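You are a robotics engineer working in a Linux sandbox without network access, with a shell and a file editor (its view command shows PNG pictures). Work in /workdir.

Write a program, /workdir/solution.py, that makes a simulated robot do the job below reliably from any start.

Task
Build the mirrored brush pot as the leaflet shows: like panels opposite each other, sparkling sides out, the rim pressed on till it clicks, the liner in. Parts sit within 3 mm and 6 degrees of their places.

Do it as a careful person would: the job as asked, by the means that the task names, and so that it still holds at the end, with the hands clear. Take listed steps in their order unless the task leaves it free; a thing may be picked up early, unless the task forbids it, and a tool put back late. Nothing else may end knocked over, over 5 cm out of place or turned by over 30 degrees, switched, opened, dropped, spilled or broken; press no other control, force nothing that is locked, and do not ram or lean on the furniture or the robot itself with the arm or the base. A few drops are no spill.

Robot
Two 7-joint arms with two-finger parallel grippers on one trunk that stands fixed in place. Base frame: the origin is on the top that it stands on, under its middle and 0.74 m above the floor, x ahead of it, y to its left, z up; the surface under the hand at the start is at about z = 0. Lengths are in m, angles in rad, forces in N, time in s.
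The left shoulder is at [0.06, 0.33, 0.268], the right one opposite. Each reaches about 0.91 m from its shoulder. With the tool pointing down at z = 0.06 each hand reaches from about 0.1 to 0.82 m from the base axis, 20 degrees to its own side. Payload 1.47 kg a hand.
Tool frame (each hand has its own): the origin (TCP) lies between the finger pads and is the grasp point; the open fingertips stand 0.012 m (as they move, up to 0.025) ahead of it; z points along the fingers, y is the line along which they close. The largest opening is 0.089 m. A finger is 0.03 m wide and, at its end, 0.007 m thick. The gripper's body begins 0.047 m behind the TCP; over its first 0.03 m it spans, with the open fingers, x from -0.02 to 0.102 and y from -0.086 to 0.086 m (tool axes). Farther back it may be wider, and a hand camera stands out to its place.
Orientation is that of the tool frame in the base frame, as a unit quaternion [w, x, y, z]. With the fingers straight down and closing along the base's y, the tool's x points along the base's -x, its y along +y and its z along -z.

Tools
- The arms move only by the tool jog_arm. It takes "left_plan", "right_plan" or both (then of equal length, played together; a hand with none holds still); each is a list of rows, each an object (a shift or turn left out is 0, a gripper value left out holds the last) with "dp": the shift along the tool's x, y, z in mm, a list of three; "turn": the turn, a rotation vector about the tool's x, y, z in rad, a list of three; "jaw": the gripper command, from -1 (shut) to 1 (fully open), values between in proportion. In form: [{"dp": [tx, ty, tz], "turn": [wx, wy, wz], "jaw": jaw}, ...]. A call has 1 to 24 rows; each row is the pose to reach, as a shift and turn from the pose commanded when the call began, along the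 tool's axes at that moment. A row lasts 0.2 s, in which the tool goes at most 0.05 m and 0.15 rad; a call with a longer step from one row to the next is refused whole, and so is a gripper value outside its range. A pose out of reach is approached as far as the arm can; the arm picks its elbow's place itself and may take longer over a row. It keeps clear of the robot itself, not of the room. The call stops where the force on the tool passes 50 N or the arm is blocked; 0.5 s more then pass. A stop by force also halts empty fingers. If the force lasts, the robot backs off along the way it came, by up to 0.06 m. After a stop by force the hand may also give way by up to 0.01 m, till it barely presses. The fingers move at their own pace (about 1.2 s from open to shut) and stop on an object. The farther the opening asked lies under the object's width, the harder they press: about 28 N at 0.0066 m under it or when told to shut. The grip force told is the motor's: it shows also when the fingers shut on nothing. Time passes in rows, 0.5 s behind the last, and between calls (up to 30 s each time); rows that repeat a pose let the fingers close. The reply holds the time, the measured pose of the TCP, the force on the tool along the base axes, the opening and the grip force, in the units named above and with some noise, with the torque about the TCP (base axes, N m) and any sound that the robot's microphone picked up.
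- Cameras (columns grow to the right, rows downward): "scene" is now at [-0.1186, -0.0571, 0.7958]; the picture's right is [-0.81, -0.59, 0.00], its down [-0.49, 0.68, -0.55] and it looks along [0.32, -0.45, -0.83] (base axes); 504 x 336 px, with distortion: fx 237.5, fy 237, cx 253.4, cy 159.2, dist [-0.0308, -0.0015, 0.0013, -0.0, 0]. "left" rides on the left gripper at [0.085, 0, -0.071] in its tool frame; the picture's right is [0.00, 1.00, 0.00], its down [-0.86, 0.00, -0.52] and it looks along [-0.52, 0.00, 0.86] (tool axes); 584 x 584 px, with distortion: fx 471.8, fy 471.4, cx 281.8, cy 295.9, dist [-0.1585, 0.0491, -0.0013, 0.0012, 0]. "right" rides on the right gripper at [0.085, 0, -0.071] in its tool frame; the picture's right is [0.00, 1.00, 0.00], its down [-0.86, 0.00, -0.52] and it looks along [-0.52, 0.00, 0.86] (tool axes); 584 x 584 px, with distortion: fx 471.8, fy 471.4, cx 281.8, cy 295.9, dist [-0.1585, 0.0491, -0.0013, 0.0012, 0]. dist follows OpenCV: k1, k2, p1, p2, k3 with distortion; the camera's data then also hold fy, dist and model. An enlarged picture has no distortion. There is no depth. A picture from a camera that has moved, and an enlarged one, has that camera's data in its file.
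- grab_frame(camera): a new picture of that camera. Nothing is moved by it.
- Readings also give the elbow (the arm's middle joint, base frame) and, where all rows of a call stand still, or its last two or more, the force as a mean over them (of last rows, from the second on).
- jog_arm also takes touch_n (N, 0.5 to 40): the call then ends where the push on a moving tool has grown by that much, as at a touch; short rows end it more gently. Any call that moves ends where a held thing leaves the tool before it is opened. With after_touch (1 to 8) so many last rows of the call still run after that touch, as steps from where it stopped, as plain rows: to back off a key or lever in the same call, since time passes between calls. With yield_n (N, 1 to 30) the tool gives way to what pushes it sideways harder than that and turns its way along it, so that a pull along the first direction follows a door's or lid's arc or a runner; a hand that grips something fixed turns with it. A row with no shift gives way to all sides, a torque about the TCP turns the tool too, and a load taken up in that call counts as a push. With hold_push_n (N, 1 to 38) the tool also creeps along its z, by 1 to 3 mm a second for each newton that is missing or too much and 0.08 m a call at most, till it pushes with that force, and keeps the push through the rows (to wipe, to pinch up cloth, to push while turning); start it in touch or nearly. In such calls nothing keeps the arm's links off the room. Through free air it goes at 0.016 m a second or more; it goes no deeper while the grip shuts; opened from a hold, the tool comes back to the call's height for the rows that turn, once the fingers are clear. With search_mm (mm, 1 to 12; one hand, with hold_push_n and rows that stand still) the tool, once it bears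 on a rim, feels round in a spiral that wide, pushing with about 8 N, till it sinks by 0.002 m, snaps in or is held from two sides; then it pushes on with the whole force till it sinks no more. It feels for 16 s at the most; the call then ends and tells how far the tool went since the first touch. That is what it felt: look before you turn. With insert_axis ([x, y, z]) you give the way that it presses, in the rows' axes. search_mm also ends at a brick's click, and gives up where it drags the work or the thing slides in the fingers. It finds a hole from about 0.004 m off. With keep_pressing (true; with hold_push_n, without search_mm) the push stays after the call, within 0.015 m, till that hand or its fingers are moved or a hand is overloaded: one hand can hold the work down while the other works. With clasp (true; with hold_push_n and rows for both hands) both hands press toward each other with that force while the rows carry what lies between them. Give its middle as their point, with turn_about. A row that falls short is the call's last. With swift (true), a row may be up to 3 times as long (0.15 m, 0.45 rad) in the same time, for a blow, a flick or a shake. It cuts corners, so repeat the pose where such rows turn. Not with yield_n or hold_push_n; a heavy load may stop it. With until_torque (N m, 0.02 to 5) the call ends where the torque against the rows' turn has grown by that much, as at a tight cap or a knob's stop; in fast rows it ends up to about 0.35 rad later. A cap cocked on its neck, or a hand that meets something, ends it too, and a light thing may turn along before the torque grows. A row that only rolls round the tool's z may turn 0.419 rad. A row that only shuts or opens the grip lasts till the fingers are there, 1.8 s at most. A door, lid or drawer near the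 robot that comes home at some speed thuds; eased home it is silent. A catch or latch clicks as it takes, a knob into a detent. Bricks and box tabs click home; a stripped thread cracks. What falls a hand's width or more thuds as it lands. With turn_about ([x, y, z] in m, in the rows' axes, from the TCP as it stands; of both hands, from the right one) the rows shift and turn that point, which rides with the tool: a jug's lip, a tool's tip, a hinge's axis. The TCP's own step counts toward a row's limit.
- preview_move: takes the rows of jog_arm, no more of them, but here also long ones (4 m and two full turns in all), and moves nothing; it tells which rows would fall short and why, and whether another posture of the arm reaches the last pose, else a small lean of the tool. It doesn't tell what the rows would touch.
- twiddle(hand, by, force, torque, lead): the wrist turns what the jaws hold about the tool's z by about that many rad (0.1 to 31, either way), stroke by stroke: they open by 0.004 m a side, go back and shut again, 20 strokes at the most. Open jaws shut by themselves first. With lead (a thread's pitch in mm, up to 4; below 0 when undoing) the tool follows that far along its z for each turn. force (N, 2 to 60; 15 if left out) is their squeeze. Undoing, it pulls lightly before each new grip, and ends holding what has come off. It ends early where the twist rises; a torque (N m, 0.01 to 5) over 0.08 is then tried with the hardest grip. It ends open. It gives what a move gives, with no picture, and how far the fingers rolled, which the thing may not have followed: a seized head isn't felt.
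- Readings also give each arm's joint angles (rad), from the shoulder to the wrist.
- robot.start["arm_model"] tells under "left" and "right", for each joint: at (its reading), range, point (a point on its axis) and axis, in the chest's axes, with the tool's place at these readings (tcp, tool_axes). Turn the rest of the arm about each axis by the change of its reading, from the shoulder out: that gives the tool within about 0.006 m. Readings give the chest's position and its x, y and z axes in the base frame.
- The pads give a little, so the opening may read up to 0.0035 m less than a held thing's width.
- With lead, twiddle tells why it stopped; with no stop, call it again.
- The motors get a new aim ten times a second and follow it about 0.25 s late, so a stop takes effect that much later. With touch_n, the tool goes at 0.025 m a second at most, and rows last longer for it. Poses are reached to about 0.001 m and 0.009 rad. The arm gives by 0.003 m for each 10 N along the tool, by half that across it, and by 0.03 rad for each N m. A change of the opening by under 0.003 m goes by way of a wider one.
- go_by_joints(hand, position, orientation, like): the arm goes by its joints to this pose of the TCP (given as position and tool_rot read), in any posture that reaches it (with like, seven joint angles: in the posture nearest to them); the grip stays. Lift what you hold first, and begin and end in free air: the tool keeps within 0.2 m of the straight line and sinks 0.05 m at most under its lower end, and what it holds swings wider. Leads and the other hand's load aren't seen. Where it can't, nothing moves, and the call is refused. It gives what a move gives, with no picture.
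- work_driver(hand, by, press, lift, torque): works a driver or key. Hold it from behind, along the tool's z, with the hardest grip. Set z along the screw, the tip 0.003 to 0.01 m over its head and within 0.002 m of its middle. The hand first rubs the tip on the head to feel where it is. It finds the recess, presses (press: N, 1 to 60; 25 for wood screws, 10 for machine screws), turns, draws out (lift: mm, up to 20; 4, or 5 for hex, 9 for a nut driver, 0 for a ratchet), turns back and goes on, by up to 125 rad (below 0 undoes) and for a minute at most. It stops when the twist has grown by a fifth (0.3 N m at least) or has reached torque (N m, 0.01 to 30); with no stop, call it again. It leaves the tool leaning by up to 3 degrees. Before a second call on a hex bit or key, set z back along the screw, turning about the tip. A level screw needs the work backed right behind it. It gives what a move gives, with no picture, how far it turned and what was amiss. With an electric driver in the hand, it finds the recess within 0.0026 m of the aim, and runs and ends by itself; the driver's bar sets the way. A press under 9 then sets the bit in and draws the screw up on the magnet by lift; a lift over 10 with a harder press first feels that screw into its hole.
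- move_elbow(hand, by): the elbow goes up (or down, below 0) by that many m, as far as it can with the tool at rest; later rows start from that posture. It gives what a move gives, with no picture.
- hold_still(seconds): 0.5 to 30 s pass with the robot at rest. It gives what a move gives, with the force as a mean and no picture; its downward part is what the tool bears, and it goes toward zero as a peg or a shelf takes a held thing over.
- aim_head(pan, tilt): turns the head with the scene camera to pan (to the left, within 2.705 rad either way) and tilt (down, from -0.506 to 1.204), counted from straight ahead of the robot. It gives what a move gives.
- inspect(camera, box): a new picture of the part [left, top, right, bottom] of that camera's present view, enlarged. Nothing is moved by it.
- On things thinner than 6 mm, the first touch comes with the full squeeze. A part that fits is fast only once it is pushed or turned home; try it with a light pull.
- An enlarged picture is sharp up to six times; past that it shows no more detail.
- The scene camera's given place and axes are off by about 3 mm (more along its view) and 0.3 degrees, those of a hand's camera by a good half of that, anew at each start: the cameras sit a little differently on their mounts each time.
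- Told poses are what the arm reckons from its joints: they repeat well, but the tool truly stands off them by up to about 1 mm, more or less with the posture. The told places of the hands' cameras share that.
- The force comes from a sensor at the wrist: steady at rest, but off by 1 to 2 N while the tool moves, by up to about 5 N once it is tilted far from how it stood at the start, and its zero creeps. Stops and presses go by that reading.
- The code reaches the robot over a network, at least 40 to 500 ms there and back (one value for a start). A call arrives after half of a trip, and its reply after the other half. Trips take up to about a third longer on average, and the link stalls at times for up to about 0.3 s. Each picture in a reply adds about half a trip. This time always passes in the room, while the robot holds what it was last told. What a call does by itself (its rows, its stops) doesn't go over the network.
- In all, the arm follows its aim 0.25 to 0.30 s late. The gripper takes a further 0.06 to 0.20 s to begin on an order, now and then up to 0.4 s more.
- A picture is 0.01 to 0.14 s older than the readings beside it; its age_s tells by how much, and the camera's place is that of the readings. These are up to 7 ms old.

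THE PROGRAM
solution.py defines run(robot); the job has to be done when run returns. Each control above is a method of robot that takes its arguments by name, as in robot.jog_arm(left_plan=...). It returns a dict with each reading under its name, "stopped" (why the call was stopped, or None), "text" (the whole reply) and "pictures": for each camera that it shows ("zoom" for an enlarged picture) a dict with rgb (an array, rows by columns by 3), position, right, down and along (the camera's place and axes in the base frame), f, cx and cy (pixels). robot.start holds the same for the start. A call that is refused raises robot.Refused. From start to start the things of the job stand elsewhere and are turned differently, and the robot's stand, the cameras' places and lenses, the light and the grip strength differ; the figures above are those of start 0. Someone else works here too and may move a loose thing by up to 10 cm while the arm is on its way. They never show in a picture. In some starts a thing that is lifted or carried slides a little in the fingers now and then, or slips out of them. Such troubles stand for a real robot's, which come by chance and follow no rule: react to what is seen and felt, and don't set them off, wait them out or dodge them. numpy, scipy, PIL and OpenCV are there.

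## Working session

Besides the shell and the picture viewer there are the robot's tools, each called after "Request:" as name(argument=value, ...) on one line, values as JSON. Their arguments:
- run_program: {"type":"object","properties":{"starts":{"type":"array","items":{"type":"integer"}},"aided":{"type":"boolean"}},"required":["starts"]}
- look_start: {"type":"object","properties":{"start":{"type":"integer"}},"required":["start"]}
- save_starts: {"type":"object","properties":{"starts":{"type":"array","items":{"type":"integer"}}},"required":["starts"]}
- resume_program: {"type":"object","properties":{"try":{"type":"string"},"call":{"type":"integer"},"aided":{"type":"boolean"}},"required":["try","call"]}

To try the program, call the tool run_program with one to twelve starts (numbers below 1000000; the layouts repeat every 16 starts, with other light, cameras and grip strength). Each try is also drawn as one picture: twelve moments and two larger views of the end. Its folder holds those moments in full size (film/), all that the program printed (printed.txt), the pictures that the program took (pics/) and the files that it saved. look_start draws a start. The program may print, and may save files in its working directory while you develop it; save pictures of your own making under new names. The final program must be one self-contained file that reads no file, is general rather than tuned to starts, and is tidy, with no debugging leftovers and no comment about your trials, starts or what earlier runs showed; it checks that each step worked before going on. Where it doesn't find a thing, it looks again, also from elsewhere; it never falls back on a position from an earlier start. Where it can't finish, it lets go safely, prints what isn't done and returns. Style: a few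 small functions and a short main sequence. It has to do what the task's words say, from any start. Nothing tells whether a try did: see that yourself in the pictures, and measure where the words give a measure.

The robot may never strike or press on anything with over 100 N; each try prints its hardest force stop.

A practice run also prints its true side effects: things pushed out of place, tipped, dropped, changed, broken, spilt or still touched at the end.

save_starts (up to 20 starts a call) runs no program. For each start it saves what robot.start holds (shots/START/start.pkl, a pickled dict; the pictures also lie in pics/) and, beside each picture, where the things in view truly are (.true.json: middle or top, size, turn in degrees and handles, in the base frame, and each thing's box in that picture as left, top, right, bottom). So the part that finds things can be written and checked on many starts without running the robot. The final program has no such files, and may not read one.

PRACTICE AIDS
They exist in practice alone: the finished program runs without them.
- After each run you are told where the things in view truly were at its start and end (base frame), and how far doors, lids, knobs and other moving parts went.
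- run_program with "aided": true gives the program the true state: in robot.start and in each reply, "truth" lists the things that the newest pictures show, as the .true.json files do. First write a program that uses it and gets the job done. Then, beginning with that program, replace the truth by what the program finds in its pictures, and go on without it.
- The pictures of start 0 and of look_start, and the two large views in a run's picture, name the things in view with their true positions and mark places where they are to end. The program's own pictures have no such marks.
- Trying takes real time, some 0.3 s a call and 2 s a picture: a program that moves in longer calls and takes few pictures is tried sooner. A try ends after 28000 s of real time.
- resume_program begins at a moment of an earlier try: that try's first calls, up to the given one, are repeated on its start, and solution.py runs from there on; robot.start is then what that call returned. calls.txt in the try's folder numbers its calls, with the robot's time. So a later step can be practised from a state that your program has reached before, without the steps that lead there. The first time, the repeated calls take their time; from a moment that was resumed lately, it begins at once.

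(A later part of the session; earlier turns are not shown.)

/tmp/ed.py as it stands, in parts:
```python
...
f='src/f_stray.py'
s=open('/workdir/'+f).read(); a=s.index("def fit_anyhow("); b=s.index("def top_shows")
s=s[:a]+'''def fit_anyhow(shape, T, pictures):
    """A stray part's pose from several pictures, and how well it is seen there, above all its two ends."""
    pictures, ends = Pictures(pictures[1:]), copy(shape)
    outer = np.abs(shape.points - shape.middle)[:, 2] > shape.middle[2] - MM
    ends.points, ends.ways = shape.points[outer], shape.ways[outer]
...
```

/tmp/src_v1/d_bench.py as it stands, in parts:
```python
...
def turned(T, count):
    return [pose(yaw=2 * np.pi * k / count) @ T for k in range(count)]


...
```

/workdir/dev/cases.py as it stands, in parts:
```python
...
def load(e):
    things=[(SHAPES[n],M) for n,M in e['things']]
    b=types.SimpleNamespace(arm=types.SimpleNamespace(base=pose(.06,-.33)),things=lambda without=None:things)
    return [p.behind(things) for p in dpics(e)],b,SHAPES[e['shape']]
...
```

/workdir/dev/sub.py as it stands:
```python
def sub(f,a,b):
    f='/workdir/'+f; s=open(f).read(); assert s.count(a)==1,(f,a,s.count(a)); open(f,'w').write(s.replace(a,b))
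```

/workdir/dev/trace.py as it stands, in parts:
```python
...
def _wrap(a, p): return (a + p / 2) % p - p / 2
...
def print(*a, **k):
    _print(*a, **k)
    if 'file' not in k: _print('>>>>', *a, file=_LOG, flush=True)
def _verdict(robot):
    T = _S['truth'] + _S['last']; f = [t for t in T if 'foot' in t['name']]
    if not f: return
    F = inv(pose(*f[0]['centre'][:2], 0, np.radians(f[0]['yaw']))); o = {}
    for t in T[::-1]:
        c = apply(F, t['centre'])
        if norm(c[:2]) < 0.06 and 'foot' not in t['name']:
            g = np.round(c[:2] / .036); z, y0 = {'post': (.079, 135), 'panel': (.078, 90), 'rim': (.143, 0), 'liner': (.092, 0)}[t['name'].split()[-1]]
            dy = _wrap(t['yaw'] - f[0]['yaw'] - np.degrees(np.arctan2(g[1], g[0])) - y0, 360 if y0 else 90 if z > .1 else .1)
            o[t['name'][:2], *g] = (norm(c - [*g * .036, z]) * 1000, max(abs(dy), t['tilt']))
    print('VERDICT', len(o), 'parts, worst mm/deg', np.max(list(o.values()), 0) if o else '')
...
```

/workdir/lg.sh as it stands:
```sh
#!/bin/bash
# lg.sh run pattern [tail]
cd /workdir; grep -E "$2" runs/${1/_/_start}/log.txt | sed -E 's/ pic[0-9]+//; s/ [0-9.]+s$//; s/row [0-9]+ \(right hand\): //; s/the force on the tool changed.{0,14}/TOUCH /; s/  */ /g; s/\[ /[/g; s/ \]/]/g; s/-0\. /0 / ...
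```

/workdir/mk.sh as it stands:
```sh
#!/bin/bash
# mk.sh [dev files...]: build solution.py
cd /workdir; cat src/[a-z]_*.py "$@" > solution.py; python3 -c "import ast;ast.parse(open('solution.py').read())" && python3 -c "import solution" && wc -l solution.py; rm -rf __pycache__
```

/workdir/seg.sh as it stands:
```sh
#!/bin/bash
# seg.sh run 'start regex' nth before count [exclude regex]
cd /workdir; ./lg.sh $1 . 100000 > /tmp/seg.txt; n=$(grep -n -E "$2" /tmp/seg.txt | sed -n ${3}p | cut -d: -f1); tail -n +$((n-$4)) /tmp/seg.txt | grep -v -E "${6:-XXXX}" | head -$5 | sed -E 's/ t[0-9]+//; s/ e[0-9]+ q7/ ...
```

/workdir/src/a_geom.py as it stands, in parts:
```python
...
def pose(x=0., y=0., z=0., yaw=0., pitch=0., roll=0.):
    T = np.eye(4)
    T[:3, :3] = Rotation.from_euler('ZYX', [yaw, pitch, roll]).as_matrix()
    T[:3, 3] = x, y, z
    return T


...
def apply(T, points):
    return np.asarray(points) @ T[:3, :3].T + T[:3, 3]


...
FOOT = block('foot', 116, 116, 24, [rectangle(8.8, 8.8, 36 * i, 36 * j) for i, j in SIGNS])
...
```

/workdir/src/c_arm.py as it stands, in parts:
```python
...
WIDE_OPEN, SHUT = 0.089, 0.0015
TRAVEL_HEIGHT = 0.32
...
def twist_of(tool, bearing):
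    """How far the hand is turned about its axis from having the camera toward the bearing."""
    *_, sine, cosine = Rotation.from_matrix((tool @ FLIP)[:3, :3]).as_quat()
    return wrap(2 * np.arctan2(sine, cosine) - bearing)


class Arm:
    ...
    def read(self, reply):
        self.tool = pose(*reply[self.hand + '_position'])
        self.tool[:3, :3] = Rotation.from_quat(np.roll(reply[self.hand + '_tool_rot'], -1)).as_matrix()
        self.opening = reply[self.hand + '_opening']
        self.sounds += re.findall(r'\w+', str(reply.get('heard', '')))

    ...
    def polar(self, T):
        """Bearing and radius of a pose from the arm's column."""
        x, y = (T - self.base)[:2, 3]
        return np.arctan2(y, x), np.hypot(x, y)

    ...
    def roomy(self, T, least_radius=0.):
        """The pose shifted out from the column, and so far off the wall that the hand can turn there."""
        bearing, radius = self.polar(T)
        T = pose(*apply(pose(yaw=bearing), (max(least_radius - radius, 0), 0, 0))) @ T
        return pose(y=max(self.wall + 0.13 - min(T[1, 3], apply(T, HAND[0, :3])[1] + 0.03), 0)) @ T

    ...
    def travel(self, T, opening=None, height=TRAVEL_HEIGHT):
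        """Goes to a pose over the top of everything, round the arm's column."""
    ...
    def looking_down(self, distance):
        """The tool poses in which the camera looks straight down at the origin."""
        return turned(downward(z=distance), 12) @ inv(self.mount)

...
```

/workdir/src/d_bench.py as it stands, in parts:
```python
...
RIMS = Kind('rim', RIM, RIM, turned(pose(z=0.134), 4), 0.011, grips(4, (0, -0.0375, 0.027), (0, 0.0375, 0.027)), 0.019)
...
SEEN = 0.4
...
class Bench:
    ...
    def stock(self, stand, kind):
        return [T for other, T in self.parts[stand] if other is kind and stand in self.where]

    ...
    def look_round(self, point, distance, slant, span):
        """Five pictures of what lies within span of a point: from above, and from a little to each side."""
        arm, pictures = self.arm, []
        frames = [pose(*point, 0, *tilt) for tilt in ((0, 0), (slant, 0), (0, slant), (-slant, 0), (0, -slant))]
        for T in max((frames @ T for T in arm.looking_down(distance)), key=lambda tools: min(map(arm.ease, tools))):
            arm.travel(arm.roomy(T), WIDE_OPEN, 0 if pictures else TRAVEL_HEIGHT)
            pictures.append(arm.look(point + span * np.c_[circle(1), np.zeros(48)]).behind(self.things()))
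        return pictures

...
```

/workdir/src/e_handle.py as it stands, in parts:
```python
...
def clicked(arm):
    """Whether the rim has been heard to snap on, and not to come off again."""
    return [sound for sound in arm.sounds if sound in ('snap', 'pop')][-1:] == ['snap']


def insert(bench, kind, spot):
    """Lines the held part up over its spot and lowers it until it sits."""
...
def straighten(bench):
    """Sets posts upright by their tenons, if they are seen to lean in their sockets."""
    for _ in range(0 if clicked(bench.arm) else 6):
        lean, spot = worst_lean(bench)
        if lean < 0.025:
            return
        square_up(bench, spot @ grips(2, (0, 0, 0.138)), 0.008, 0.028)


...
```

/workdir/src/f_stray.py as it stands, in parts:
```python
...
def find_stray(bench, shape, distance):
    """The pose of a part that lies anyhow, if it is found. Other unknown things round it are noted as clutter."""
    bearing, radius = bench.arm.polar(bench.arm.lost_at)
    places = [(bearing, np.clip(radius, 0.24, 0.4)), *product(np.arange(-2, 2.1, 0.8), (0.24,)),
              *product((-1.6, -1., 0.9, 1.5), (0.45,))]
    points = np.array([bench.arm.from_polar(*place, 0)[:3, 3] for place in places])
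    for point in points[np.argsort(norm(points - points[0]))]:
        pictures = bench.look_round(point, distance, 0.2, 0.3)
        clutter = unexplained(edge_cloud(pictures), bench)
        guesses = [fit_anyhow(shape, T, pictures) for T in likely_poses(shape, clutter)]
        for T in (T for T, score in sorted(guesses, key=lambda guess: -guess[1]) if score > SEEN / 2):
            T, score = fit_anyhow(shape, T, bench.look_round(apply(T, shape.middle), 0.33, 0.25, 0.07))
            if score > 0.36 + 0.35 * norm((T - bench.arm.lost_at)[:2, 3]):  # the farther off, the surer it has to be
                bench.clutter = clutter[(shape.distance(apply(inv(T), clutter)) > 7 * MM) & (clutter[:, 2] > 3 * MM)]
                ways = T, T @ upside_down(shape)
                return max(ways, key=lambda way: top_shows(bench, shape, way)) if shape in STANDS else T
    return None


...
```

```bash
cd /workdir; python3 - <<'E'
import sys; sys.path.insert(0,'dev')
from sub import sub
sub('dev/trace.py', "            dy = _wrap(t['yaw'] - f[0]['yaw']", "            if t['tilt'] > 170 and y0: t = dict(t, tilt=180 - t['tilt'], yaw=t['yaw'] - (90 if y0 == 135 else 180))\n            dy = _wrap(t['yaw'] - f[0]['yaw']")
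E
./seg.sh 032_50 'step liner regrip' 1 12 110 'fit_anyhow|look_round'
```

```text
2153 command<swing [184.2 -261.7 319.9] F [-0.5 2 -1] o88.8 g0 q 2.07 
2154 command<move [183.9 -262.1 245.3] F [-0.4 1.5 -0.9] o88.8 g0 q 2.07 
 fit#350 top_shows<find_stray mouth 0.74 [1.4 0 0.6 -0.1 0.1 0] 
picks [(np.float64(0.071), np.float64(0.019), 75, 0.054, [1.75, 0.13, 0.03, 0.28])]
2156 command<move [183.1 -262.1 319.7] F [-0.4 1.8 -0.8] o88.8 g0 q 2.07 
2157 command<swing [13.3 -161.7 319.5] F [-0.1 1.9 -0.9] o88.8 g0 q -0.68 
2158 command<grip [13.5 -162 320.5] F [-0.2 1.8 -1.1] o65.9 g0 q -0.68 
2159 command<move [13.8 -162 187] F [-0.4 1.5 -0.7] o65.9 g0 q -0.66 
2160 command<move [15.4 -165.4 172.8] F [-0.3 2 -1.2] o65.9 g0 q -0.66 
2161 command<move [36.8 -200 33.8] F [-0.3 2 -1.3] o65.9 g0 q -0.36 
2162 command<grip [36.9 -200.2 33.6] F [-0.6 1.9 -0.7] o53.2 g28 q -0.36 
2163 command<move [34.1 -195.8 72.8] F [0 1.3 -1.5] o53.2 g28 q -0.37 
== step liner regrip
2164 command<move [33.3 -195.5 320] F [-0.5 1.7 -1.5] o53.2 g27 q -0.37 
2165 command<swing [299.5 -216.5 320] F [-0.7 1.5 -1.4] o53.2 g28 q -0.75 
2166 command<move [299.3 -216.1 282.5] F [-0.8 1.2 -1.6] o53.2 g27 q -0.81 
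 fit#351 measure_load<hand_over liner 0.22 [-0.9 -0.1 -0.2 0 0 0.1] ERR [1.1 -1.5 -2.2] yaw 0.1 tilt 112/112.6 SLID [-0.3 -2.9 -0.6]
 fit#352 measure_load<hand_over liner 0.48 [0.5 -0.2 -1.1 0 -2.2 0.2] ERR [1.4 -1.7 -1.5] yaw 0.1 tilt 112/110.9 SLID [0.6 -2.8 -0.4]
2168 command<move [297.4 -213.6 283.9] F [-0.7 1.2 -1.6] o53.2 g27 q -0.82 
2169 LEFT command<move [291.8 -89.4 299.6] F [-0.1 0.2 -1.6] o74.1 g0 q 0.08 
2170 LEFT command<move [292.3 -89.8 299.7] F [-0.1 0.2 -1.7] o74.1 g0 q -1.83 
2171 LEFT command<move [299.5 -102.7 299.6] F [-0.3 -0.1 -1.5] o74.1 g0 q -1.81 
2172 LEFT command<move [341.1 -176.9 299.5] F [-0.3 0.2 -1.8] o74.1 g0 q -1.71 
2173 LEFT command<grip [340.5 -176.9 301] F [-2 2 1.5] o52.4 g28 q -1.71 
2174 command<grip [297.8 -213.8 283.6] F [-0.8 1.2 -1.1] o68.0 g0 q -0.82 
2175 command<move [343.7 -316 398.3] F [-0.9 1.2 -1.6] o68.0 g0 q -0.89 
2176 LEFT command<move [341.4 -177.1 299.6] F [-0.3 0.1 -1.8] o52.4 g27 q 0.07 
2177 LEFT command<move [341.4 -177.3 299.6] F [-0.3 0.1 -1.7] o52.4 g27 q 0.07 
2178 command<move [343.3 -315.8 469.8] F [-0.7 1.6 -0.9] o68.0 g0 q -0.80 
2179 command<swing [222.3 -294 469.8] F [-0.4 2 -1.2] o68.0 g0 q 1.69 
2180 command<grip [222.2 -294 469.7] F [-0.3 1.9 -1.1] o88.8 g0 q 1.69 
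2181 command<move [222.1 -294.5 302.3] F [-0.3 2.1 -0.8] o88.8 g0 q 1.87 
 fit#353 locate<worst_lean foot 0.00 [0 0 0 0 0 0] ERR [-10.6 6.7 0.7] yaw 2.6 tilt 0/0.1
 fit#354 locate<worst_lean foot 0.62 [-10.7 4.2 -0.2 0 0 -2.6] ERR [-0.8 0.6 0.5] yaw 0.0 tilt 0/0.1
 fit#355 worst_lean<straighten post 0.23 [0 0 0 0 0 -0] ERR [-0.5 -0.4 0.4] yaw 0.0 tilt 0/0.1
 fit#356 worst_lean<straighten post 0.43 [0 0 0 -1 0.7 0] ERR [-1.5 1.4 0.4] yaw 0.0 tilt 0/1.2
 fit#357 worst_lean<straighten post 0.65 [0 0 0 -0.9 1.4 -0] ERR [0 -1.7 0.5] yaw 0.0 tilt 0/1.8
 fit#358 worst_lean<straighten post 0.65 [0 0 0 0.2 -0.1 -0] ERR [-1 0.4 0.5] yaw 0.0 tilt 0/0.2
2183 command<move [221.5 -294.5 470.4] F [-0.2 2 -1] o88.8 g0 q 1.69 
2184 command<swing [217.7 -292.3 470.3] F [-0.5 1.7 -1.2] o88.8 g0 q 0.46 
2185 command<grip [217.7 -292.3 470.1] F [-0.5 1.6 -1.1] o36.0 g0 q 0.46 
2186 command<move [217.1 -292 232.2] F [-0.5 1.5 -0.9] o36.0 g0 q 0.46 
 fit#359 locate<take_hold foot 0.95 [10 3.3 0 0 0 0] ERR [-11.3 -0.3 0.5] yaw 0.0 tilt 0/0.1
 fit#360 locate<take_hold foot 0.79 [-1.3 0.5 0.3 0 0.1 0] ERR [0.3 -0.1 0.8] yaw 0.1 tilt 0/0.0
2188 command<move [218.4 -292.8 217.6] F [-0.5 1.7 -0.9] o36.0 g0 q 0.45 
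2189 command<move [218.5 -292.2 171.8] F [-0.9 1.4 0.1] o36.0 g1 q 0.45 TOUCH eard=snap
>>>> liner: the fingers met something on their way
>>>> Not set in: liner (too much went wrong with the liner).
2190 command<grip [218.5 -292.2 171.8] F [-0.1 1.4 -1] o50.8 g0 q 0.45 
2191 command<move [218.1 -292.7 271.8] F [-0.6 1.3 -1] o50.8 g0 q 0.45 
2192 command<grip [218.2 -292.7 271.9] F [-0.5 1.4 -1] o88.8 g0 q 0.45 
2193 command<move [218.2 -292.9 469.9] F [-0.6 1.5 -0.8] o88.8 g0 q 0.45 
2194 command<swing [269.1 -545.4 469.8] F [-0.5 1.8 -1] o88.8 g0 q 0.01 
2195 command<move [269.3 -544.9 379.9] F [-0.3 1.7 -0.7] o88.8 g0 q 0.02 
2196 LEFT command<move [341.2 -177.1 319.4] F [-0.2 -0.2 -1.9] o52.4 g27 q 0.06 
>>>> VERDICT 9 parts, worst mm/deg [1.4 0]
```

```bash
cd /workdir; ./seg.sh 032_50 'liner: INJECTED' 1 4 1000 'fit_anyhow' > /tmp/a.txt; grep -n -E '>>>>|== step|TRUTH|picks|eard|limit' /tmp/a.txt | cut -c1-200 | head -90
```

```text
3:425 command<grip [252.7 -345.7 351.1] F [-0.4 -0.3 0.2] o61.6 g0 q 1.80 heard=thud, thud
5:>>>> liner: INJECTED drop
6:== step liner regroup
12:== step liner look_for
16: ## TRUTH moved teal pot liner [0.318, -0.53, 0.068] 175.0 -> [0.041, -0.204, 0.026] 51.0 90
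25:== step liner retrieve
68:>>>> liner: it found no way there; nothing moved
69:== step liner regroup
75:== step liner retrieve
132:>>>> liner: it found no way there; nothing moved
133:== step liner regroup
139:== step liner retrieve
183:>>>> liner: it found no way there; nothing moved
184:== step liner regroup
190:== step liner retrieve
250:>>>> liner: it found no way there; nothing moved
251:== step liner regroup
257:== step liner retrieve
301:>>>> liner: it found no way there; nothing moved
302:== step liner regroup
308:== step liner retrieve
363:>>>> liner: it found no way there; nothing moved
364:== step liner regroup
370:== step liner retrieve
414:>>>> liner: it found no way there; nothing moved
415:== step liner regroup
421:== step liner retrieve
491:>>>> liner: it found no way there; nothing moved
492:== step liner regroup
498:== step liner retrieve
516:>>>> liner: it found no way there; nothing moved
517:== step liner regroup
523:== step liner retrieve
538:>>>> liner: it found no way there; nothing moved
539:== step liner regroup
545:== step liner retrieve
589:>>>> liner: it found no way there; nothing moved
590:== step liner regroup
596:== step liner retrieve
611:1207 command<swing [158.2 -201.8 58.4] F [-0.6 0.9 0] o88.8 g0 q -2.86 heard=pop
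613: ## TRUTH moved stone pot foot [0.235, -0.329, 0.012] -100.0 -> [0.245, -0.336, 0.012] -103.0 0
614: ## TRUTH moved teal pot liner [0.04, -0.204, 0.026] 52.0 -> [0.028, -0.195, 0.026] 56.0 90
616:1211 command<swing [218 -144 31.2] F [-1.9 1.5 16.1] o86.0 g0 q -2.75 ght hand): the force on the tool passed its limit at 59 N (th 
617:>>>> liner: stopped (right hand): the force on the tool passed its limit at 59 N (the readings are from after the stop); the commanded pose is now the measured one
618:== step liner regroup
624:== step liner retrieve
628: ## TRUTH moved post block [0.235, -0.198, 0.012] -90.0 -> [0.234, -0.208, 0.012] -90.0 0
711:>>>> liner: it found no way there; nothing moved
712:== step liner regroup
718:== step liner retrieve
832:picks [(np.float64(0.02), np.float64(-0.015), 13, 0.054, [1.1, 0.1, 0.04, 0.5])]
839:>>>> liner: the fingers met something on their way
840:== step liner regroup
846:== step liner retrieve
944:picks [(np.float64(0.025), np.float64(-0.015), 5, 0.054, [0.87, 0.1, 0.04, 0.78])]
951:>>>> liner: the fingers met something on their way
952:== step liner regroup
958:== step liner retrieve
```

```bash
cd /workdir; sed -n '25,68p;596,628p' /tmp/a.txt | cut -c1-150; ./lg.sh 032_50 'fit_anyhow|find_stray|>>>>|step liner retr' 400 | grep -A40 'liner: INJ' | cut -c1-170
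```

```text
== step liner retrieve
441 command<swing [298.8 -312.2 320.3] F [-0.4 -0.2 0.1] o88.8 g0 q 1.98 
442 command<move [298.7 -312.3 295.9] F [-0.1 0 0] o88.8 g0 q 2.00 
444 command<swing [358.5 -312.4 290.9] F [-0.4 0 0.1] o88.8 g0 q 1.89 
445 command<move [358 -312.4 290.8] F [-0.3 -0.3 0] o88.8 g0 q 1.89 
447 command<swing [298.3 -371.6 297.9] F [-0.2 -0.1 -0.3] o88.8 g0 q 1.68 
448 command<move [299.4 -372.3 297.7] F [-0.5 -0.2 0] o88.8 g0 q 1.68 
450 command<swing [240.1 -312.1 290.6] F [-0.3 0.1 0.1] o88.8 g0 q 2.18 
451 command<move [240 -312.2 290.6] F [-0.2 0 0.1] o88.8 g0 q 2.17 
453 command<swing [299.1 -254 282.8] F [-0.1 0.1 0.1] o88.8 g0 q 2.37 
454 command<move [299.1 -254 282.9] F [-0.1 0.2 0.1] o88.8 g0 q 2.37 
456 command<move [298.4 -254.2 320.6] F [-0.4 0.4 -0.1] o88.8 g0 q 2.31 
457 command<swing [262.5 -455.9 319.7] F [-0.5 0.2 -0.2] o88.8 g0 q -1.92 
458 command<move [262.5 -455.8 296.5] F [-0.7 -0.3 0.1] o88.8 g0 q -1.94 
460 command<swing [322.2 -455.7 294.6] F [-0.3 -0.4 -0.5] o88.8 g0 q -1.74 
461 command<move [322.1 -455.7 294.6] F [-0.6 -0.3 -0.3] o88.8 g0 q -1.74 
463 command<swing [262.5 -514.1 284.2] F [-0.4 -0.1 -0.3] o88.8 g0 q -2.16 
464 command<move [262.6 -514.1 284.2] F [-0.3 -0.2 -0.2] o88.8 g0 q -2.16 
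466 command<swing [204.1 -455.5 286.9] F [-0.3 0.1 -0.2] o88.8 g0 q -2.44 
467 command<move [204.2 -455.9 287] F [-0.3 0.2 -0.4] o88.8 g0 q -2.44 
469 command<swing [262.9 -396.4 297.3] F [-0.4 0.2 0] o88.8 g0 q -1.68 
470 command<move [262.7 -396.5 297.2] F [-0.6 -0.1 -0.2] o88.8 g0 q -1.68 
472 command<move [262.8 -396.3 319.6] F [-0.7 0.1 -0.4] o88.8 g0 q -1.66 
473 command<swing [300 -268.3 320.3] F [-0.5 -0.4 -0.3] o88.8 g0 q -2.17 
474 command<move [300.2 -268.5 296.3] F [-0.7 -0.3 -0.1] o88.8 g0 q -2.19 
476 command<swing [358.6 -268.7 286.5] F [-0.8 -0.4 -0.4] o88.8 g0 q -2.18 
477 command<move [358.6 -268.8 287.4] F [-0.9 -0.6 -0.5] o88.8 g0 q -2.18 
479 command<swing [299.9 -327.4 284.2] F [-0.7 -0.1 -0.1] o88.8 g0 q -2.50 
480 command<move [299.9 -327.4 284] F [-0.6 -0.2 -0.3] o88.8 g0 q -2.50 
482 command<swing [240.7 -268.4 294.1] F [-0.5 -0.1 -0.5] o88.8 g0 q -2.17 
483 command<move [240.8 -268.4 294.3] F [-0.5 -0.3 -0.3] o88.8 g0 q -2.17 
485 command<swing [299.8 -209 296.7] F [-0.4 -0.6 -0.3] o88.8 g0 q -1.81 
486 command<move [299.8 -209 296.7] F [-0.4 -0.6 -0.2] o88.8 g0 q -1.81 
488 command<move [299.7 -209 320.3] F [-0.8 -0.2 -0.3] o88.8 g0 q -1.79 
489 command<swing [5.6 -188.3 319.6] F [-0.2 0.6 -0.3] o88.8 g0 q 2.66 
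490 command<move [5.8 -187.9 249.3] F [-0.5 0.7 0.1] o88.8 g0 q 2.70 
492 command<swing [62.7 -187.6 250.1] F [-0.6 0.6 -0.2] o88.8 g0 q 2.23 
493 command<move [62.8 -187.6 250.1] F [-0.4 0.4 -0.2] o88.8 g0 q 2.23 
495 command<swing [5.3 -244.7 247] F [-0.4 0.3 -0.3] o88.8 g0 q -2.99 
496 command<move [5.3 -244.7 247] F [-0.5 0.3 -0.4] o88.8 g0 q -2.99 
498 command<swing [-49.6 -188.1 234.2] F [0 0.7 -0.4] o88.8 g0 q 3.03 
499 command<move [-49.6 -188.1 234.2] F [-0.1 0.7 -0.5] o88.8 g0 q 3.03 
501 command<move [-111.6 -107.7 234.8] F [0 0.7 -0.7] o88.8 g0 q 3.03 
>>>> liner: it found no way there; nothing moved
== step liner retrieve
1187 command<move [-156.9 -90.7 321.2] F [0 1.6 0.1] o88.8 g0 q 3.03 
1188 command<swing [299 -312.8 320.3] F [0.2 1.4 0.2] o88.8 g0 q 1.98 
1189 command<move [299.3 -312.4 296.5] F [0 1.1 0] o88.8 g0 q 2.00 
1191 command<swing [357.7 -312.7 291.2] F [-0.1 1.1 0] o88.8 g0 q 1.90 
1192 command<move [357.9 -311.9 290.7] F [0 1.2 -0.1] o88.8 g0 q 1.90 
1194 command<swing [299 -372.3 298.1] F [0.3 1.2 -0.2] o88.8 g0 q 1.68 
1195 command<move [299.1 -372.3 298.1] F [0.2 1 -0.1] o88.8 g0 q 1.68 
1197 command<swing [239.5 -312 290.4] F [-0.3 1.6 0.1] o88.8 g0 q 2.17 
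1198 command<move [239.8 -311.9 290.5] F [0 1.3 0] o88.8 g0 q 2.17 
1200 command<swing [298.7 -254.3 283.2] F [0 1.2 -0.2] o88.8 g0 q 2.37 
1201 command<move [298.8 -254.2 283.4] F [0.1 1.2 0.1] o88.8 g0 q 2.36 
1203 command<move [298.7 -254 320] F [-0.1 1.3 -0.2] o88.8 g0 q 2.31 
1204 command<swing [102.8 -202.2 319.9] F [0 0.6 0.2] o88.8 g0 q -2.63 
1205 command<move [102.3 -202.8 73.8] F [-0.3 0.8 -0.2] o88.8 g0 q -2.81 
1207 command<swing [158.2 -201.8 58.4] F [-0.6 0.9 0] o88.8 g0 q -2.86 heard=pop
1208 command<move [158.1 -202.4 58.7] F [-0.3 0.9 0] o88.8 g0 q -2.84 
 ## TRUTH moved stone pot foot [0.235, -0.329, 0.012] -100.0 -> [0.245, -0.336, 0.012] -103.0 0
 ## TRUTH moved teal pot liner [0.04, -0.204, 0.026] 52.0 -> [0.028, -0.195, 0.026] 56.0 90
1210 command<move [230.6 -108 58.2] F [-0.4 0.6 0.1] o88.8 g0 q -2.66 
1211 command<swing [218 -144 31.2] F [-1.9 1.5 16.1] o86.0 g0 q -2.75 ght hand): the force on the tool passed its limit at 59 N (th 
>>>> liner: stopped (right hand): the force on the tool passed its limit at 59 N (the readings are from after the stop); the commanded pose is now the
== step liner regroup
1212 command<free_hands [217.9 -144.1 31] F [-2.5 2.2 15.5] o86.0 g0 q -2.75 
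1213 LEFT command<free_hands [359.8 330.2 379.5] F [0.1 -0.1 -1.5] o88.8 g0 q 0.00 
1214 command<grip [218.6 -142.5 34.8] F [-0.7 2.1 1.9] o89.6 g0 q -2.73 
1215 command<move [256.3 -114.2 75.1] F [-0.7 1.1 0.1] o88.8 g0 q -2.77 
1216 LEFT command<move [359.8 330.1 379.5] F [0.2 0 -1.1] o88.8 g0 q 0.00 
== step liner retrieve
1217 command<move [256.1 -113.7 320.8] F [0.2 1 0.1] o88.8 g0 q -2.87 
1218 command<swing [298.9 -312.7 319.8] F [-0.3 1.2 -0.2] o88.8 g0 q 1.98 
1219 command<move [298.8 -312.3 296.4] F [-0.1 0.8 0.1] o88.8 g0 q 2.00 
 ## TRUTH moved post block [0.235, -0.198, 0.012] -90.0 -> [0.234, -0.208, 0.012] -90.0 0
>>>> liner: INJECTED drop
== step liner retrieve
 fit#174 fit_anyhow<find_stray liner 0.03 [-0.1 0 0.1 0 -0.1 -0] ERR [146.6 -319.2 -32.3] yaw -0.1 tilt 90/75.1
 fit#175 fit_anyhow<find_stray liner 0.08 [-0.5 1 -136 -4.1 -1.7 -0] ERR [195.8 -279.7 172.7] yaw -0.2 tilt 90/167.9
 fit#176 fit_anyhow<find_stray liner 0.10 [-0.8 0 136.2 0.3 -2.6 0] ERR [399.2 -106.8 -24.3] yaw -0.1 tilt 90/106.8
 fit#177 fit_anyhow<find_stray liner 0.07 [0.3 -0.7 135.3 2 0.3 0] ERR [401.5 -123.3 -65.4] yaw -0.2 tilt 90/101.0
 fit#178 fit_anyhow<find_stray liner 0.07 [0.3 0.1 1.1 -0.4 0.8 0] ERR [170.5 -374.3 -31.2] yaw 0.2 tilt 90/104.0
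 fit#179 fit_anyhow<find_stray liner 0.81 [-0.2 -0.9 -0.3 -0.4 -0.5 -0.2] ERR [-2.2 -2.3 -3.1] yaw 0.0 tilt 90/89.3
 fit#180 fit_anyhow<find_stray liner 0.75 [-1.3 -1.2 136.3 -2.1 0.2 0] ERR [-2.1 -2.2 -3] yaw -0.3 tilt 90/90.3
 fit#181 fit_anyhow<find_stray liner 0.17 [0.7 0.6 135.7 0.4 0.7 -0.1] ERR [464.4 12.8 -86.9] yaw 0.2 tilt 90/168.4
>>>> liner: it found no way there; nothing moved
== step liner retrieve
 fit#182 fit_anyhow<find_stray liner 0.28 [-0.1 -0.2 -135.9 0.9 -0.3 0] ERR [-92.6 -65.2 -44.1] yaw 0.2 tilt 90/64.4
 fit#183 fit_anyhow<find_stray liner 0.04 [0.4 0.3 135.9 -1.1 1.4 -0] ERR [215.5 -298.4 41.8] yaw 0.2 tilt 90/6.1
 fit#184 fit_anyhow<find_stray liner 0.07 [-0.1 0.1 0 -0.3 -0.3 0.1] ERR [194 -355.2 42.6] yaw 0.3 tilt 90/172.9
 fit#185 fit_anyhow<find_stray liner 0.10 [-2.8 -3.7 136.1 0.4 0.7 0.2] ERR [20.6 -18.2 15.1] yaw 0.2 tilt 90/63.6
 fit#186 fit_anyhow<find_stray liner 0.17 [-0.2 0 136.1 -0.1 -0.1 -0] ERR [68.4 -361.4 76.4] yaw -0.0 tilt 90/3.8
 fit#187 fit_anyhow<find_stray liner 0.04 [0.3 0.7 133.4 -1.9 1 0.1] ERR [63.3 -255.5 -72.7] yaw 0.0 tilt 90/110.0
 fit#188 fit_anyhow<find_stray liner 0.04 [0.1 -0.2 -0.3 0.8 0.4 0] ERR [151.5 -328.4 -32.2] yaw 0.2 tilt 90/77.0
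 fit#189 fit_anyhow<find_stray liner 0.79 [-0.1 -0.8 -0.3 -0.3 -0.2 -0.1] ERR [-1.9 -2.5 -2.2] yaw -0.1 tilt 90/89.4
 fit#190 fit_anyhow<find_stray liner 0.74 [1 0.6 136.2 1.8 0.1 -0] ERR [-2.1 -2 -3.3] yaw -0.2 tilt 90/90.2
 fit#191 fit_anyhow<find_stray liner 0.03 [0 0 0 0 0 0] ERR [192.7 -249.2 -37.5] yaw -0.3 tilt 90/85.1
>>>> liner: it found no way there; nothing moved
== step liner retrieve
 fit#192 fit_anyhow<find_stray liner 0.01 [0 0 136 0 0 0] ERR [110 43.4 35.2] yaw -0.0 tilt 90/105.8
 fit#193 fit_anyhow<find_stray liner 0.12 [0.6 -0.9 -135.6 3.3 2.4 -0] ERR [368.2 -288.6 169.5] yaw 0.1 tilt 90/165.6
 fit#194 fit_anyhow<find_stray liner 0.08 [-0.1 0 136 0.6 -0.5 -0] ERR [351.9 -271.9 35.9] yaw -0.1 tilt 90/9.5
 fit#195 fit_anyhow<find_stray liner 0.10 [0.1 0.1 136 -0.4 0.9 -0] ERR [407.8 -115.8 -35.6] yaw -0.1 tilt 90/116.8
 fit#196 fit_anyhow<find_stray liner 0.78 [0.3 0.3 -0.4 0 0.4 -0.2] ERR [-1.7 -2.2 -2.6] yaw -0.2 tilt 90/89.2
 fit#197 fit_anyhow<find_stray liner 0.74 [0.2 0.7 136.1 0 -1.5 0] ERR [-1.9 -2.4 -2.5] yaw 0.0 tilt 90/90.4
 fit#198 fit_anyhow<find_stray liner 0.09 [0.5 0 136.2 -0.1 1.7 0] ERR [468.2 18.8 -83.8] yaw 0.3 tilt 90/157.6
>>>> liner: it found no way there; nothing moved
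== step liner retrieve
 fit#199 fit_anyhow<find_stray liner 0.23 [0.7 0.2 0.2 -0.7 3.2 -0] ERR [25.7 -74 63.2] yaw -0.1 tilt 90/77.0
 fit#200 fit_anyhow<find_stray liner 0.12 [0.4 0 141.2 -1.2 -7.3 0.1] ERR [151.3 -19.9 97.1] yaw 0.2 tilt 90/75.2
 fit#201 fit_anyhow<find_stray liner 0.79 [0.4 -0.3 -0.3 0.6 -0.1 -0] ERR [-1.7 -2.4 -2.2] yaw 0.1 tilt 90/89.2
>>>> liner: it found no way there; nothing moved
== step liner retrieve
 fit#202 fit_anyhow<find_stray liner 0.06 [0.2 -0.3 -0.2 1 0.7 0] ERR [248.1 -379 27.8] yaw 0.1 tilt 90/160.4
 fit#203 fit_anyhow<find_stray liner 0.15 [0.7 -0.4 -136.5 1.2 2.3 0] ERR [120.6 -280 176.8] yaw 0.1 tilt 90/176.6
 fit#204 fit_anyhow<find_stray liner 0.18 [-0.9 -0.7 133.8 0.8 -1.9 0.1] ERR [96.9 -11.2 -8.7] yaw 0.1 tilt 90/138.8
```

```bash
cd /workdir; tail -5 runs/032_start50/calls.txt | cut -c1-400; ./seg.sh 032_58 'INJECTED' 1 4 3000 'fit_anyhow' > /tmp/a.txt; grep -n -E 'TRUTH|picks|eard|limit' /tmp/a.txt | sed 's/np.float64//g' | cut -c1-200 | head -30; grep -A9 -m2 picks /tmp/a.txt
```

```text
2192 4273.0 s jog_arm
2193 4274.8 s jog_arm
2194 4276.9 s go_by_joints
2195 4278.2 s jog_arm
2196 4279.2 s jog_arm
3:155 command<grip [229.9 -556.7 315] F [0.6 -0.4 0.6] o11.9 g0 q -0.26 heard=thud
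58:picks [((-0.084), (0.03), -14, 0.062, [-1.04, 0.2, 0.02, 0.02])]
95:picks [((-0.08), (0.027), -13, 0.062, [-1.04, 0.2, 0.02, 0.03])]
132:picks [((-0.099), (0.009), -13, 0.062, [-1.04, 0.2, 0.02, 0.03])]
229:picks [((-0.066), (0.003), -8, 0.062, [-1.04, 0.2, 0.02, 0.05])]
266:picks [((-0.099), (-0.013), -11, 0.062, [-1.04, 0.2, 0.02, 0.03])]
303:picks [((-0.099), (0.03), -16, 0.062, [-1.07, 0.21, 0.02, 0.02])]
356:picks [((-0.104), (0.026), -16, 0.062, [-1.07, 0.21, 0.02, 0.02])]
393:picks [((-0.101), (-0.013), -11, 0.062, [-1.04, 0.2, 0.02, 0.03])]
430:picks [((-0.125), (0.01), -16, 0.062, [-1.06, 0.21, 0.02, 0.02])]
483:picks [((-0.121), (0.006), -15, 0.062, [-1.07, 0.21, 0.02, 0.02])]
520:picks [((-0.119), (-0.031), -11, 0.062, [-1.04, 0.2, 0.02, 0.03])]
557:picks [((-0.114), (-0.033), -10, 0.062, [-1.04, 0.2, 0.02, 0.04])]
610:picks [((-0.139), (-0.01), -16, 0.062, [-1.06, 0.21, 0.02, 0.02])]
647:picks [((-0.142), (-0.06), -10, 0.062, [-1.04, 0.2, 0.02, 0.03])]
684:picks [((-0.148), (-0.014), -16, 0.062, [-1.07, 0.21, 0.02, 0.01])]
737:picks [((-0.14), (0.024), -10, 0.062, [-0.95, 0.17, 0.02, 0.28])]
774:picks [((-0.152), (-0.061), -11, 0.062, [-1.04, 0.2, 0.02, 0.03])]
811:picks [((-0.159), (-0.03), -16, 0.062, [-1.06, 0.21, 0.02, 0.02])]
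864:picks [((-0.164), (-0.034), -16, 0.062, [-1.06, 0.21, 0.02, 0.02])]
901:picks [((-0.189), (-0.05), -17, 0.062, [-1.06, 0.21, 0.02, 0.02])]
picks [(np.float64(-0.084), np.float64(0.03), -14, 0.062, [-1.04, 0.2, 0.02, 0.02])]
214 command<move [194.2 -422.9 320.2] F [0.9 -0.9 0.3] o88.9 g0 q 2.80 
215 command<swing [159.6 -503.7 319.5] F [0.2 -0.7 0.4] o88.9 g0 q 0.40 
216 command<grip [159.3 -503.6 320.4] F [0.4 -0.2 0.6] o74.2 g0 q 0.40 
217 command<move [159.6 -503.4 180.1] F [0.4 -0.5 0.4] o74.2 g0 q 0.41 
218 command<move [160.2 -503.7 165.7] F [0.2 -0.7 0.8] o74.2 g0 q 0.41 
219 command<move [161.1 -503.1 42.1] F [0.8 -0.5 1.7] o74.2 g0 q 0.75 TOUCH 
>>>> mirror panel: the fingers met something on their way
== step mirror panel regroup
220 command<free_hands [160.9 -502.1 42] F [0 -0.3 0.9] o74.2 g0 q 0.75 
--
picks [(np.float64(-0.08), np.float64(0.027), -13, 0.062, [-1.04, 0.2, 0.02, 0.03])]
257 command<move [194.1 -422.5 319.6] F [1.1 -0.8 0.1] o88.9 g0 q 2.80 
258 command<swing [158.6 -505.4 319.8] F [0.3 -0.9 0.3] o88.9 g0 q -2.72 
259 command<grip [158.6 -505.5 319.8] F [0.6 -1.1 0] o74.2 g0 q -2.72 
260 command<move [158.7 -505.7 180.3] F [0.3 -0.8 0.5] o74.2 g0 q -2.73 
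261 command<move [159.4 -504.8 165.7] F [0.3 -0.8 0.4] o74.2 g0 q -2.72 
262 command<move [160.6 -503.6 42] F [0.7 -1 0.2] o74.2 g0 q -2.46 TOUCH 
>>>> mirror panel: the fingers met something on their way
== step mirror panel regroup
263 command<free_hands [160.5 -503.5 42] F [0.8 -1 0.7] o74.2 g0 q -2.46 
```

```bash
cd /workdir; cat dev/show.py | head -20; python3 dev/show.py 2 0.8 032_58:201,213; ls runs/032_start58/pics | sed -n '1,400p' | grep png | tr '\n' ' ' | cut -c1-900
```

```text
exec(open('/workdir/dev/lib.py').read())
# show.py cols scale run:fit,fit ...
ims=[]
for a in sys.argv[3:]:
    r,ks=a.split(':'); F=fits(r)
    for k in ks.split(','):
        raw=k.endswith('r'); k=int(k.rstrip('r')); f=F[k]; sh,p=unpack(r,f)
        ims.append(draw(p,[] if raw else [(sh,f['T'])],'%s #%d %s %.2f'%(r,k,f['who'][:22],f['score']),float(sys.argv[2])))
sheet(ims,int(sys.argv[1]))
000_left.png 000_right.png 000_scene.png 001_right.png 002_left.png 009_right.png 013_right.png 016_right.png 020_right.png 024_zoom.png 028_zoom.png 032_zoom.png 036_zoom.png 040_zoom.png 043_zoom.png 047_zoom.png 051_zoom.png 056_zoom.png 061_zoom.png 067_zoom.png 077_zoom.png 078_zoom.png 084_zoom.png 085_zoom.png 086_zoom.png 093_zoom.png 1001_zoom.png 1004_zoom.png 1007_zoom.png 1023_zoom.png 1026_zoom.png 1029_zoom.png 102_zoom.png 1032_zoom.png 1035_zoom.png 1039_zoom.png 103_zoom.png 1042_zoom.png 1045_zoom.png 1048_zoom.png 1051_zoom.png 1067_zoom.png 1070_zoom.png 1073_zoom.png 1076_zoom.png 1079_zoom.png 1083_zoom.png 1086_zoom.png 1089_zoom.png 1092_zoom.png 1095_zoom.png 110_zoom.png 1110_zoom.png 1113_zoom.png 1118_zoom.png 111_zoom.png 1122_zoom.png 1125_zoom.png 1128_zoom.png 112_zoom.png 1131_zoom.png 1134_zoom.png 1138_zoom.png 1141_zoom.png 1144_zoom.png 1147_zoom.png Traceback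 (most recent call last):
  File "/workdir/dev/show.py", line 7, in <module>
    raw=k.endswith('r'); k=int(k.rstrip('r')); f=F[k]; sh,p=unpack(r,f)
                                                 ~^^^
IndexError: list index out of range
```

View /tmp/v.png

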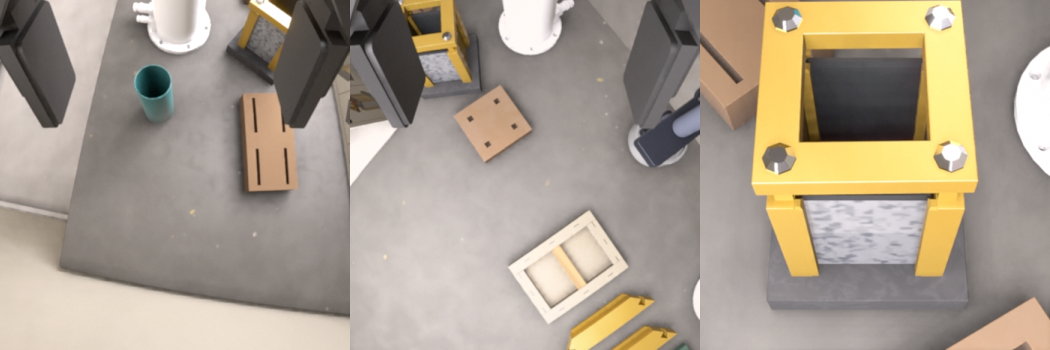

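```bash
cd /workdir; ./lg.sh 032_58 'fit_anyhow|picks' 1000 | head -6 | cut -c1-150; python3 - <<'E'
from PIL import Image
import glob
fs=sorted(f for f in glob.glob('runs/032_start58/pics/*.png') if 180<int(f.split('/')[-1].split('_')[0])<215)
print(fs)
W=Image.new('RGB',(1000,500))
for i,f in enumerate((fs[-10],fs[-5])): W.paste(Image.open(f).resize((500,500)).rotate(180),(500*i,0))
W.save('/tmp/v.png')
E
```

```text
 fit#74 fit_anyhow<find_stray panel 0.82 [-0.3 -0.4 1 -1 0.5 3.3] ERR [-0.6 0.6 -0.7] yaw 179.7 tilt 90/91.0
 fit#75 fit_anyhow<find_stray panel 0.03 [0.1 -0.1 -6 0.1 0.2 0.4] ERR [-178.3 86 -65.2] yaw 136.6 tilt 0/89.9
 fit#76 fit_anyhow<find_stray panel 0.02 [0 0 -36 0 0 -0] ERR [-161.9 43.9 -63.9] yaw -30.0 tilt 0/89.7
 fit#77 fit_anyhow<find_stray panel 0.47 [-1.5 -0.3 1 0.2 -0.1 -3.4] ERR [1.1 -0.2 -0.1] yaw 179.9 tilt 90/90.8
picks [(np.float64(-0.084), np.float64(0.03), -14, 0.062, [-1.04, 0.2, 0.02, 0.02])]
 fit#78 fit_anyhow<find_stray panel 0.82 [0 -0.1 -3.8 -0.2 -0.2 2.4] ERR [-0.3 0.8 -0.8] yaw 179.5 tilt 90/91.5
['runs/032_start58/pics/196_zoom.png', 'runs/032_start58/pics/197_zoom.png', 'runs/032_start58/pics/202_zoom.png', 'runs/032_start58/pics/203_zoom.png', 'runs/032_start58/pics/208_zoom.png', 'runs/032_start58/pics/209_zoom.png', 'runs/032_start58/pics/213_zoom.png', 'runs/032_start58/pics/214_zoom.png']Traceback (most recent call last):
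  File "<stdin>", line 6, in <module>
IndexError: list index out of range
```

View /tmp/v.png

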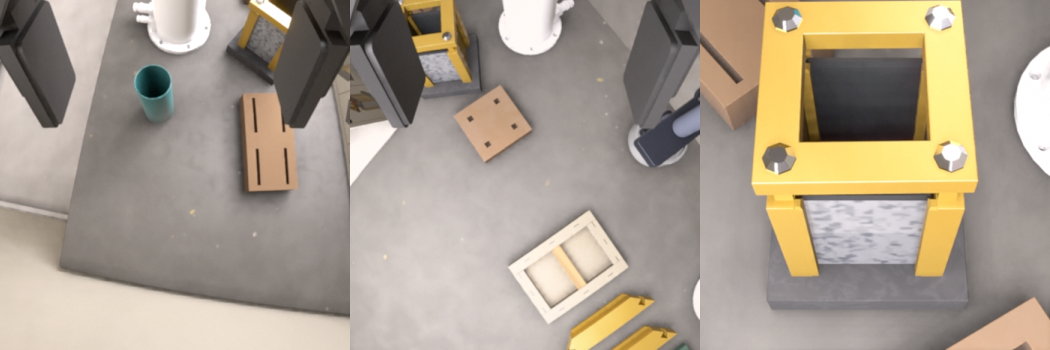

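```bash
cd /workdir; python3 dev/show.py 2 0.8 032_58:74,77
```

```text
(no output)
```

View /tmp/v.png

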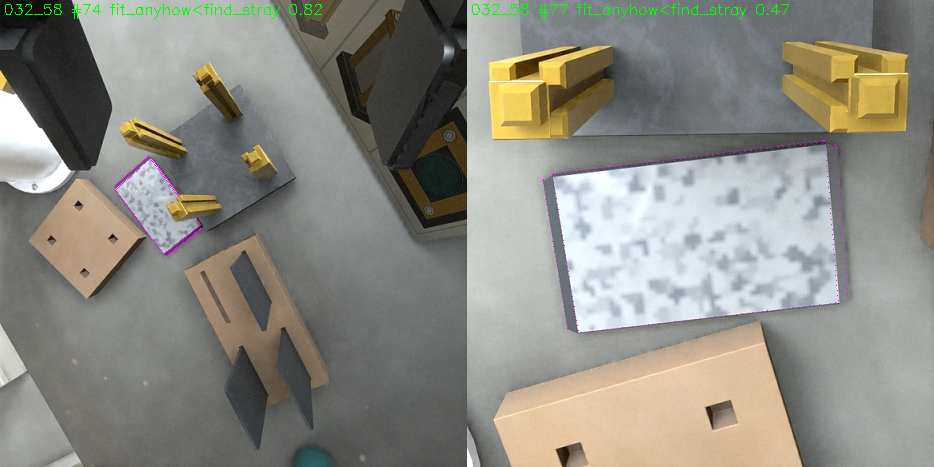

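```bash
cd /workdir; python3 - <<'E'
import sys; sys.path.insert(0,'dev')
from sub import sub
sub('src/d_bench.py', '''        frames = [pose(*point, 0, *tilt) for tilt in ((0, 0), (slant, 0), (0, slant), (-slant, 0), (0, -slant))]
        for T in max((frames @ T for T in arm.looking_down(distance)), key=lambda tools: min(map(arm.ease, tools))):
            arm.travel(arm.roomy(T), WIDE_OPEN, 0 if pictures else TRAVEL_HEIGHT)
''', '''        nods = [pose(0, 0, 0, 0, *tilt) for tilt in ((0, 0), (slant, 0), (0, slant), (-slant, 0), (0, -slant))]
        tours = [pose(*point) @ aside @ nods @ T
                 for aside in [pose()] + turned(pose(pitch=0.25), 8) for T in arm.looking_down(distance)]
        for T in max(tours, key=lambda tour: min(0.01, *map(arm.ease, tour))):
            with suppress(NoWay):
                arm.travel(arm.roomy(T), WIDE_OPEN, 0 if pictures else TRAVEL_HEIGHT)
''')
sub('src/f_stray.py', '''        for T in (T for T, score in sorted(guesses, key=lambda guess: -guess[1]) if score > SEEN / 2):
''', '''        guesses = [(T, score) for T, score in guesses if score > SEEN / 2 and apply(T, shape.points)[:, 2].min() > -0.015]
        for T, _ in sorted(guesses, key=lambda guess: -guess[1]):
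''')
sub('src/e_handle.py', "for _ in range(0 if clicked(bench.arm) else 6):", "for _ in range(0 if clicked(bench.arm) or bench.stock(FOOT, RIMS) else 6):")
E
cat > /tmp/t.py <<'E'
exec(open('/workdir/dev/lib.py').read())
class R:
    start=pickle.load(open(glob.glob('/workdir/shots/*/start.pkl')[0],'rb'))
    def grab_frame(s,camera): return s.start
arm=Arm(R(),'right'); arm.wall=-.85
for point in [(0.04,-.204,.026),(0.15,-.33,0),(.3,-.33,0),(0.1,-.75,0),(-.05,-.45,0),(.2,-.1,0),(.45,-.4,0)]:
  for slant,distance in (.25,.33),:
    nods = [pose(0, 0, 0, 0, *tilt) for tilt in ((0, 0), (slant, 0), (0, slant), (-slant, 0), (0, -slant))]
    tours = [pose(*point) @ aside @ nods @ T for aside in [pose()] + turned(pose(pitch=0.25), 8) for T in arm.looking_down(distance)]
    e=np.array([min(map(arm.ease,t)) for t in tours]); k=np.argmax(np.minimum(e,.01))
    print(point,e[:12].max().round(3),e.max().round(3),k,np.array([T[2,3] for T in tours[k]]),np.array([twist_of(T,arm.polar(T)[0]) for T in tours[k]]),np.array([arm.polar(T)[1] for T in tours[k]]))
E
python3 /tmp/t.py
```

```text
(0.04, -0.204, 0.026) -0.192 -0.009 53 [0.24 0.22 0.24 0.25 0.23] [-1.79 -1.78 -1.51 -1.75 -2.1 ] [0.18 0.23 0.2  0.13 0.17]
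(0.15, -0.33, 0) -0.355 -0.032 24 [0.22 0.2  0.2  0.23 0.22] [2.2  1.96 2.4  2.57 1.88] [0.16 0.2  0.19 0.12 0.13]
(0.3, -0.33, 0) 0.014 0.018 0 [0.23 0.22 0.21 0.22 0.23] [1.72 1.62 1.94 1.84 1.49] [0.24 0.3  0.26 0.19 0.24]
(0.1, -0.75, 0) -0.127 0.015 31 [0.22 0.21 0.22 0.23 0.21] [1.25 1.18 1.1  1.3  1.43] [0.37 0.34 0.42 0.41 0.33]
(-0.05, -0.45, 0) 0.01 0.014 9 [0.23 0.23 0.22 0.21 0.22] [2.46 2.21 2.19 2.6  2.8 ] [0.19 0.15 0.23 0.23 0.16]
(0.2, -0.1, 0) 0.011 0.019 2 [0.23 0.21 0.22 0.23 0.22] [1.73 1.83 1.94 1.58 1.56] [0.27 0.31 0.23 0.24 0.32]
(0.45, -0.4, 0) 0.013 0.018 7 [0.23 0.22 0.23 0.22 0.21] [-0.94 -0.9  -0.83 -0.99 -1.05] [0.37 0.43 0.38 0.32 0.37]
```

```bash
cd /workdir; ./mk.sh dev/trace.py
```

```text
1459 solution.py
```

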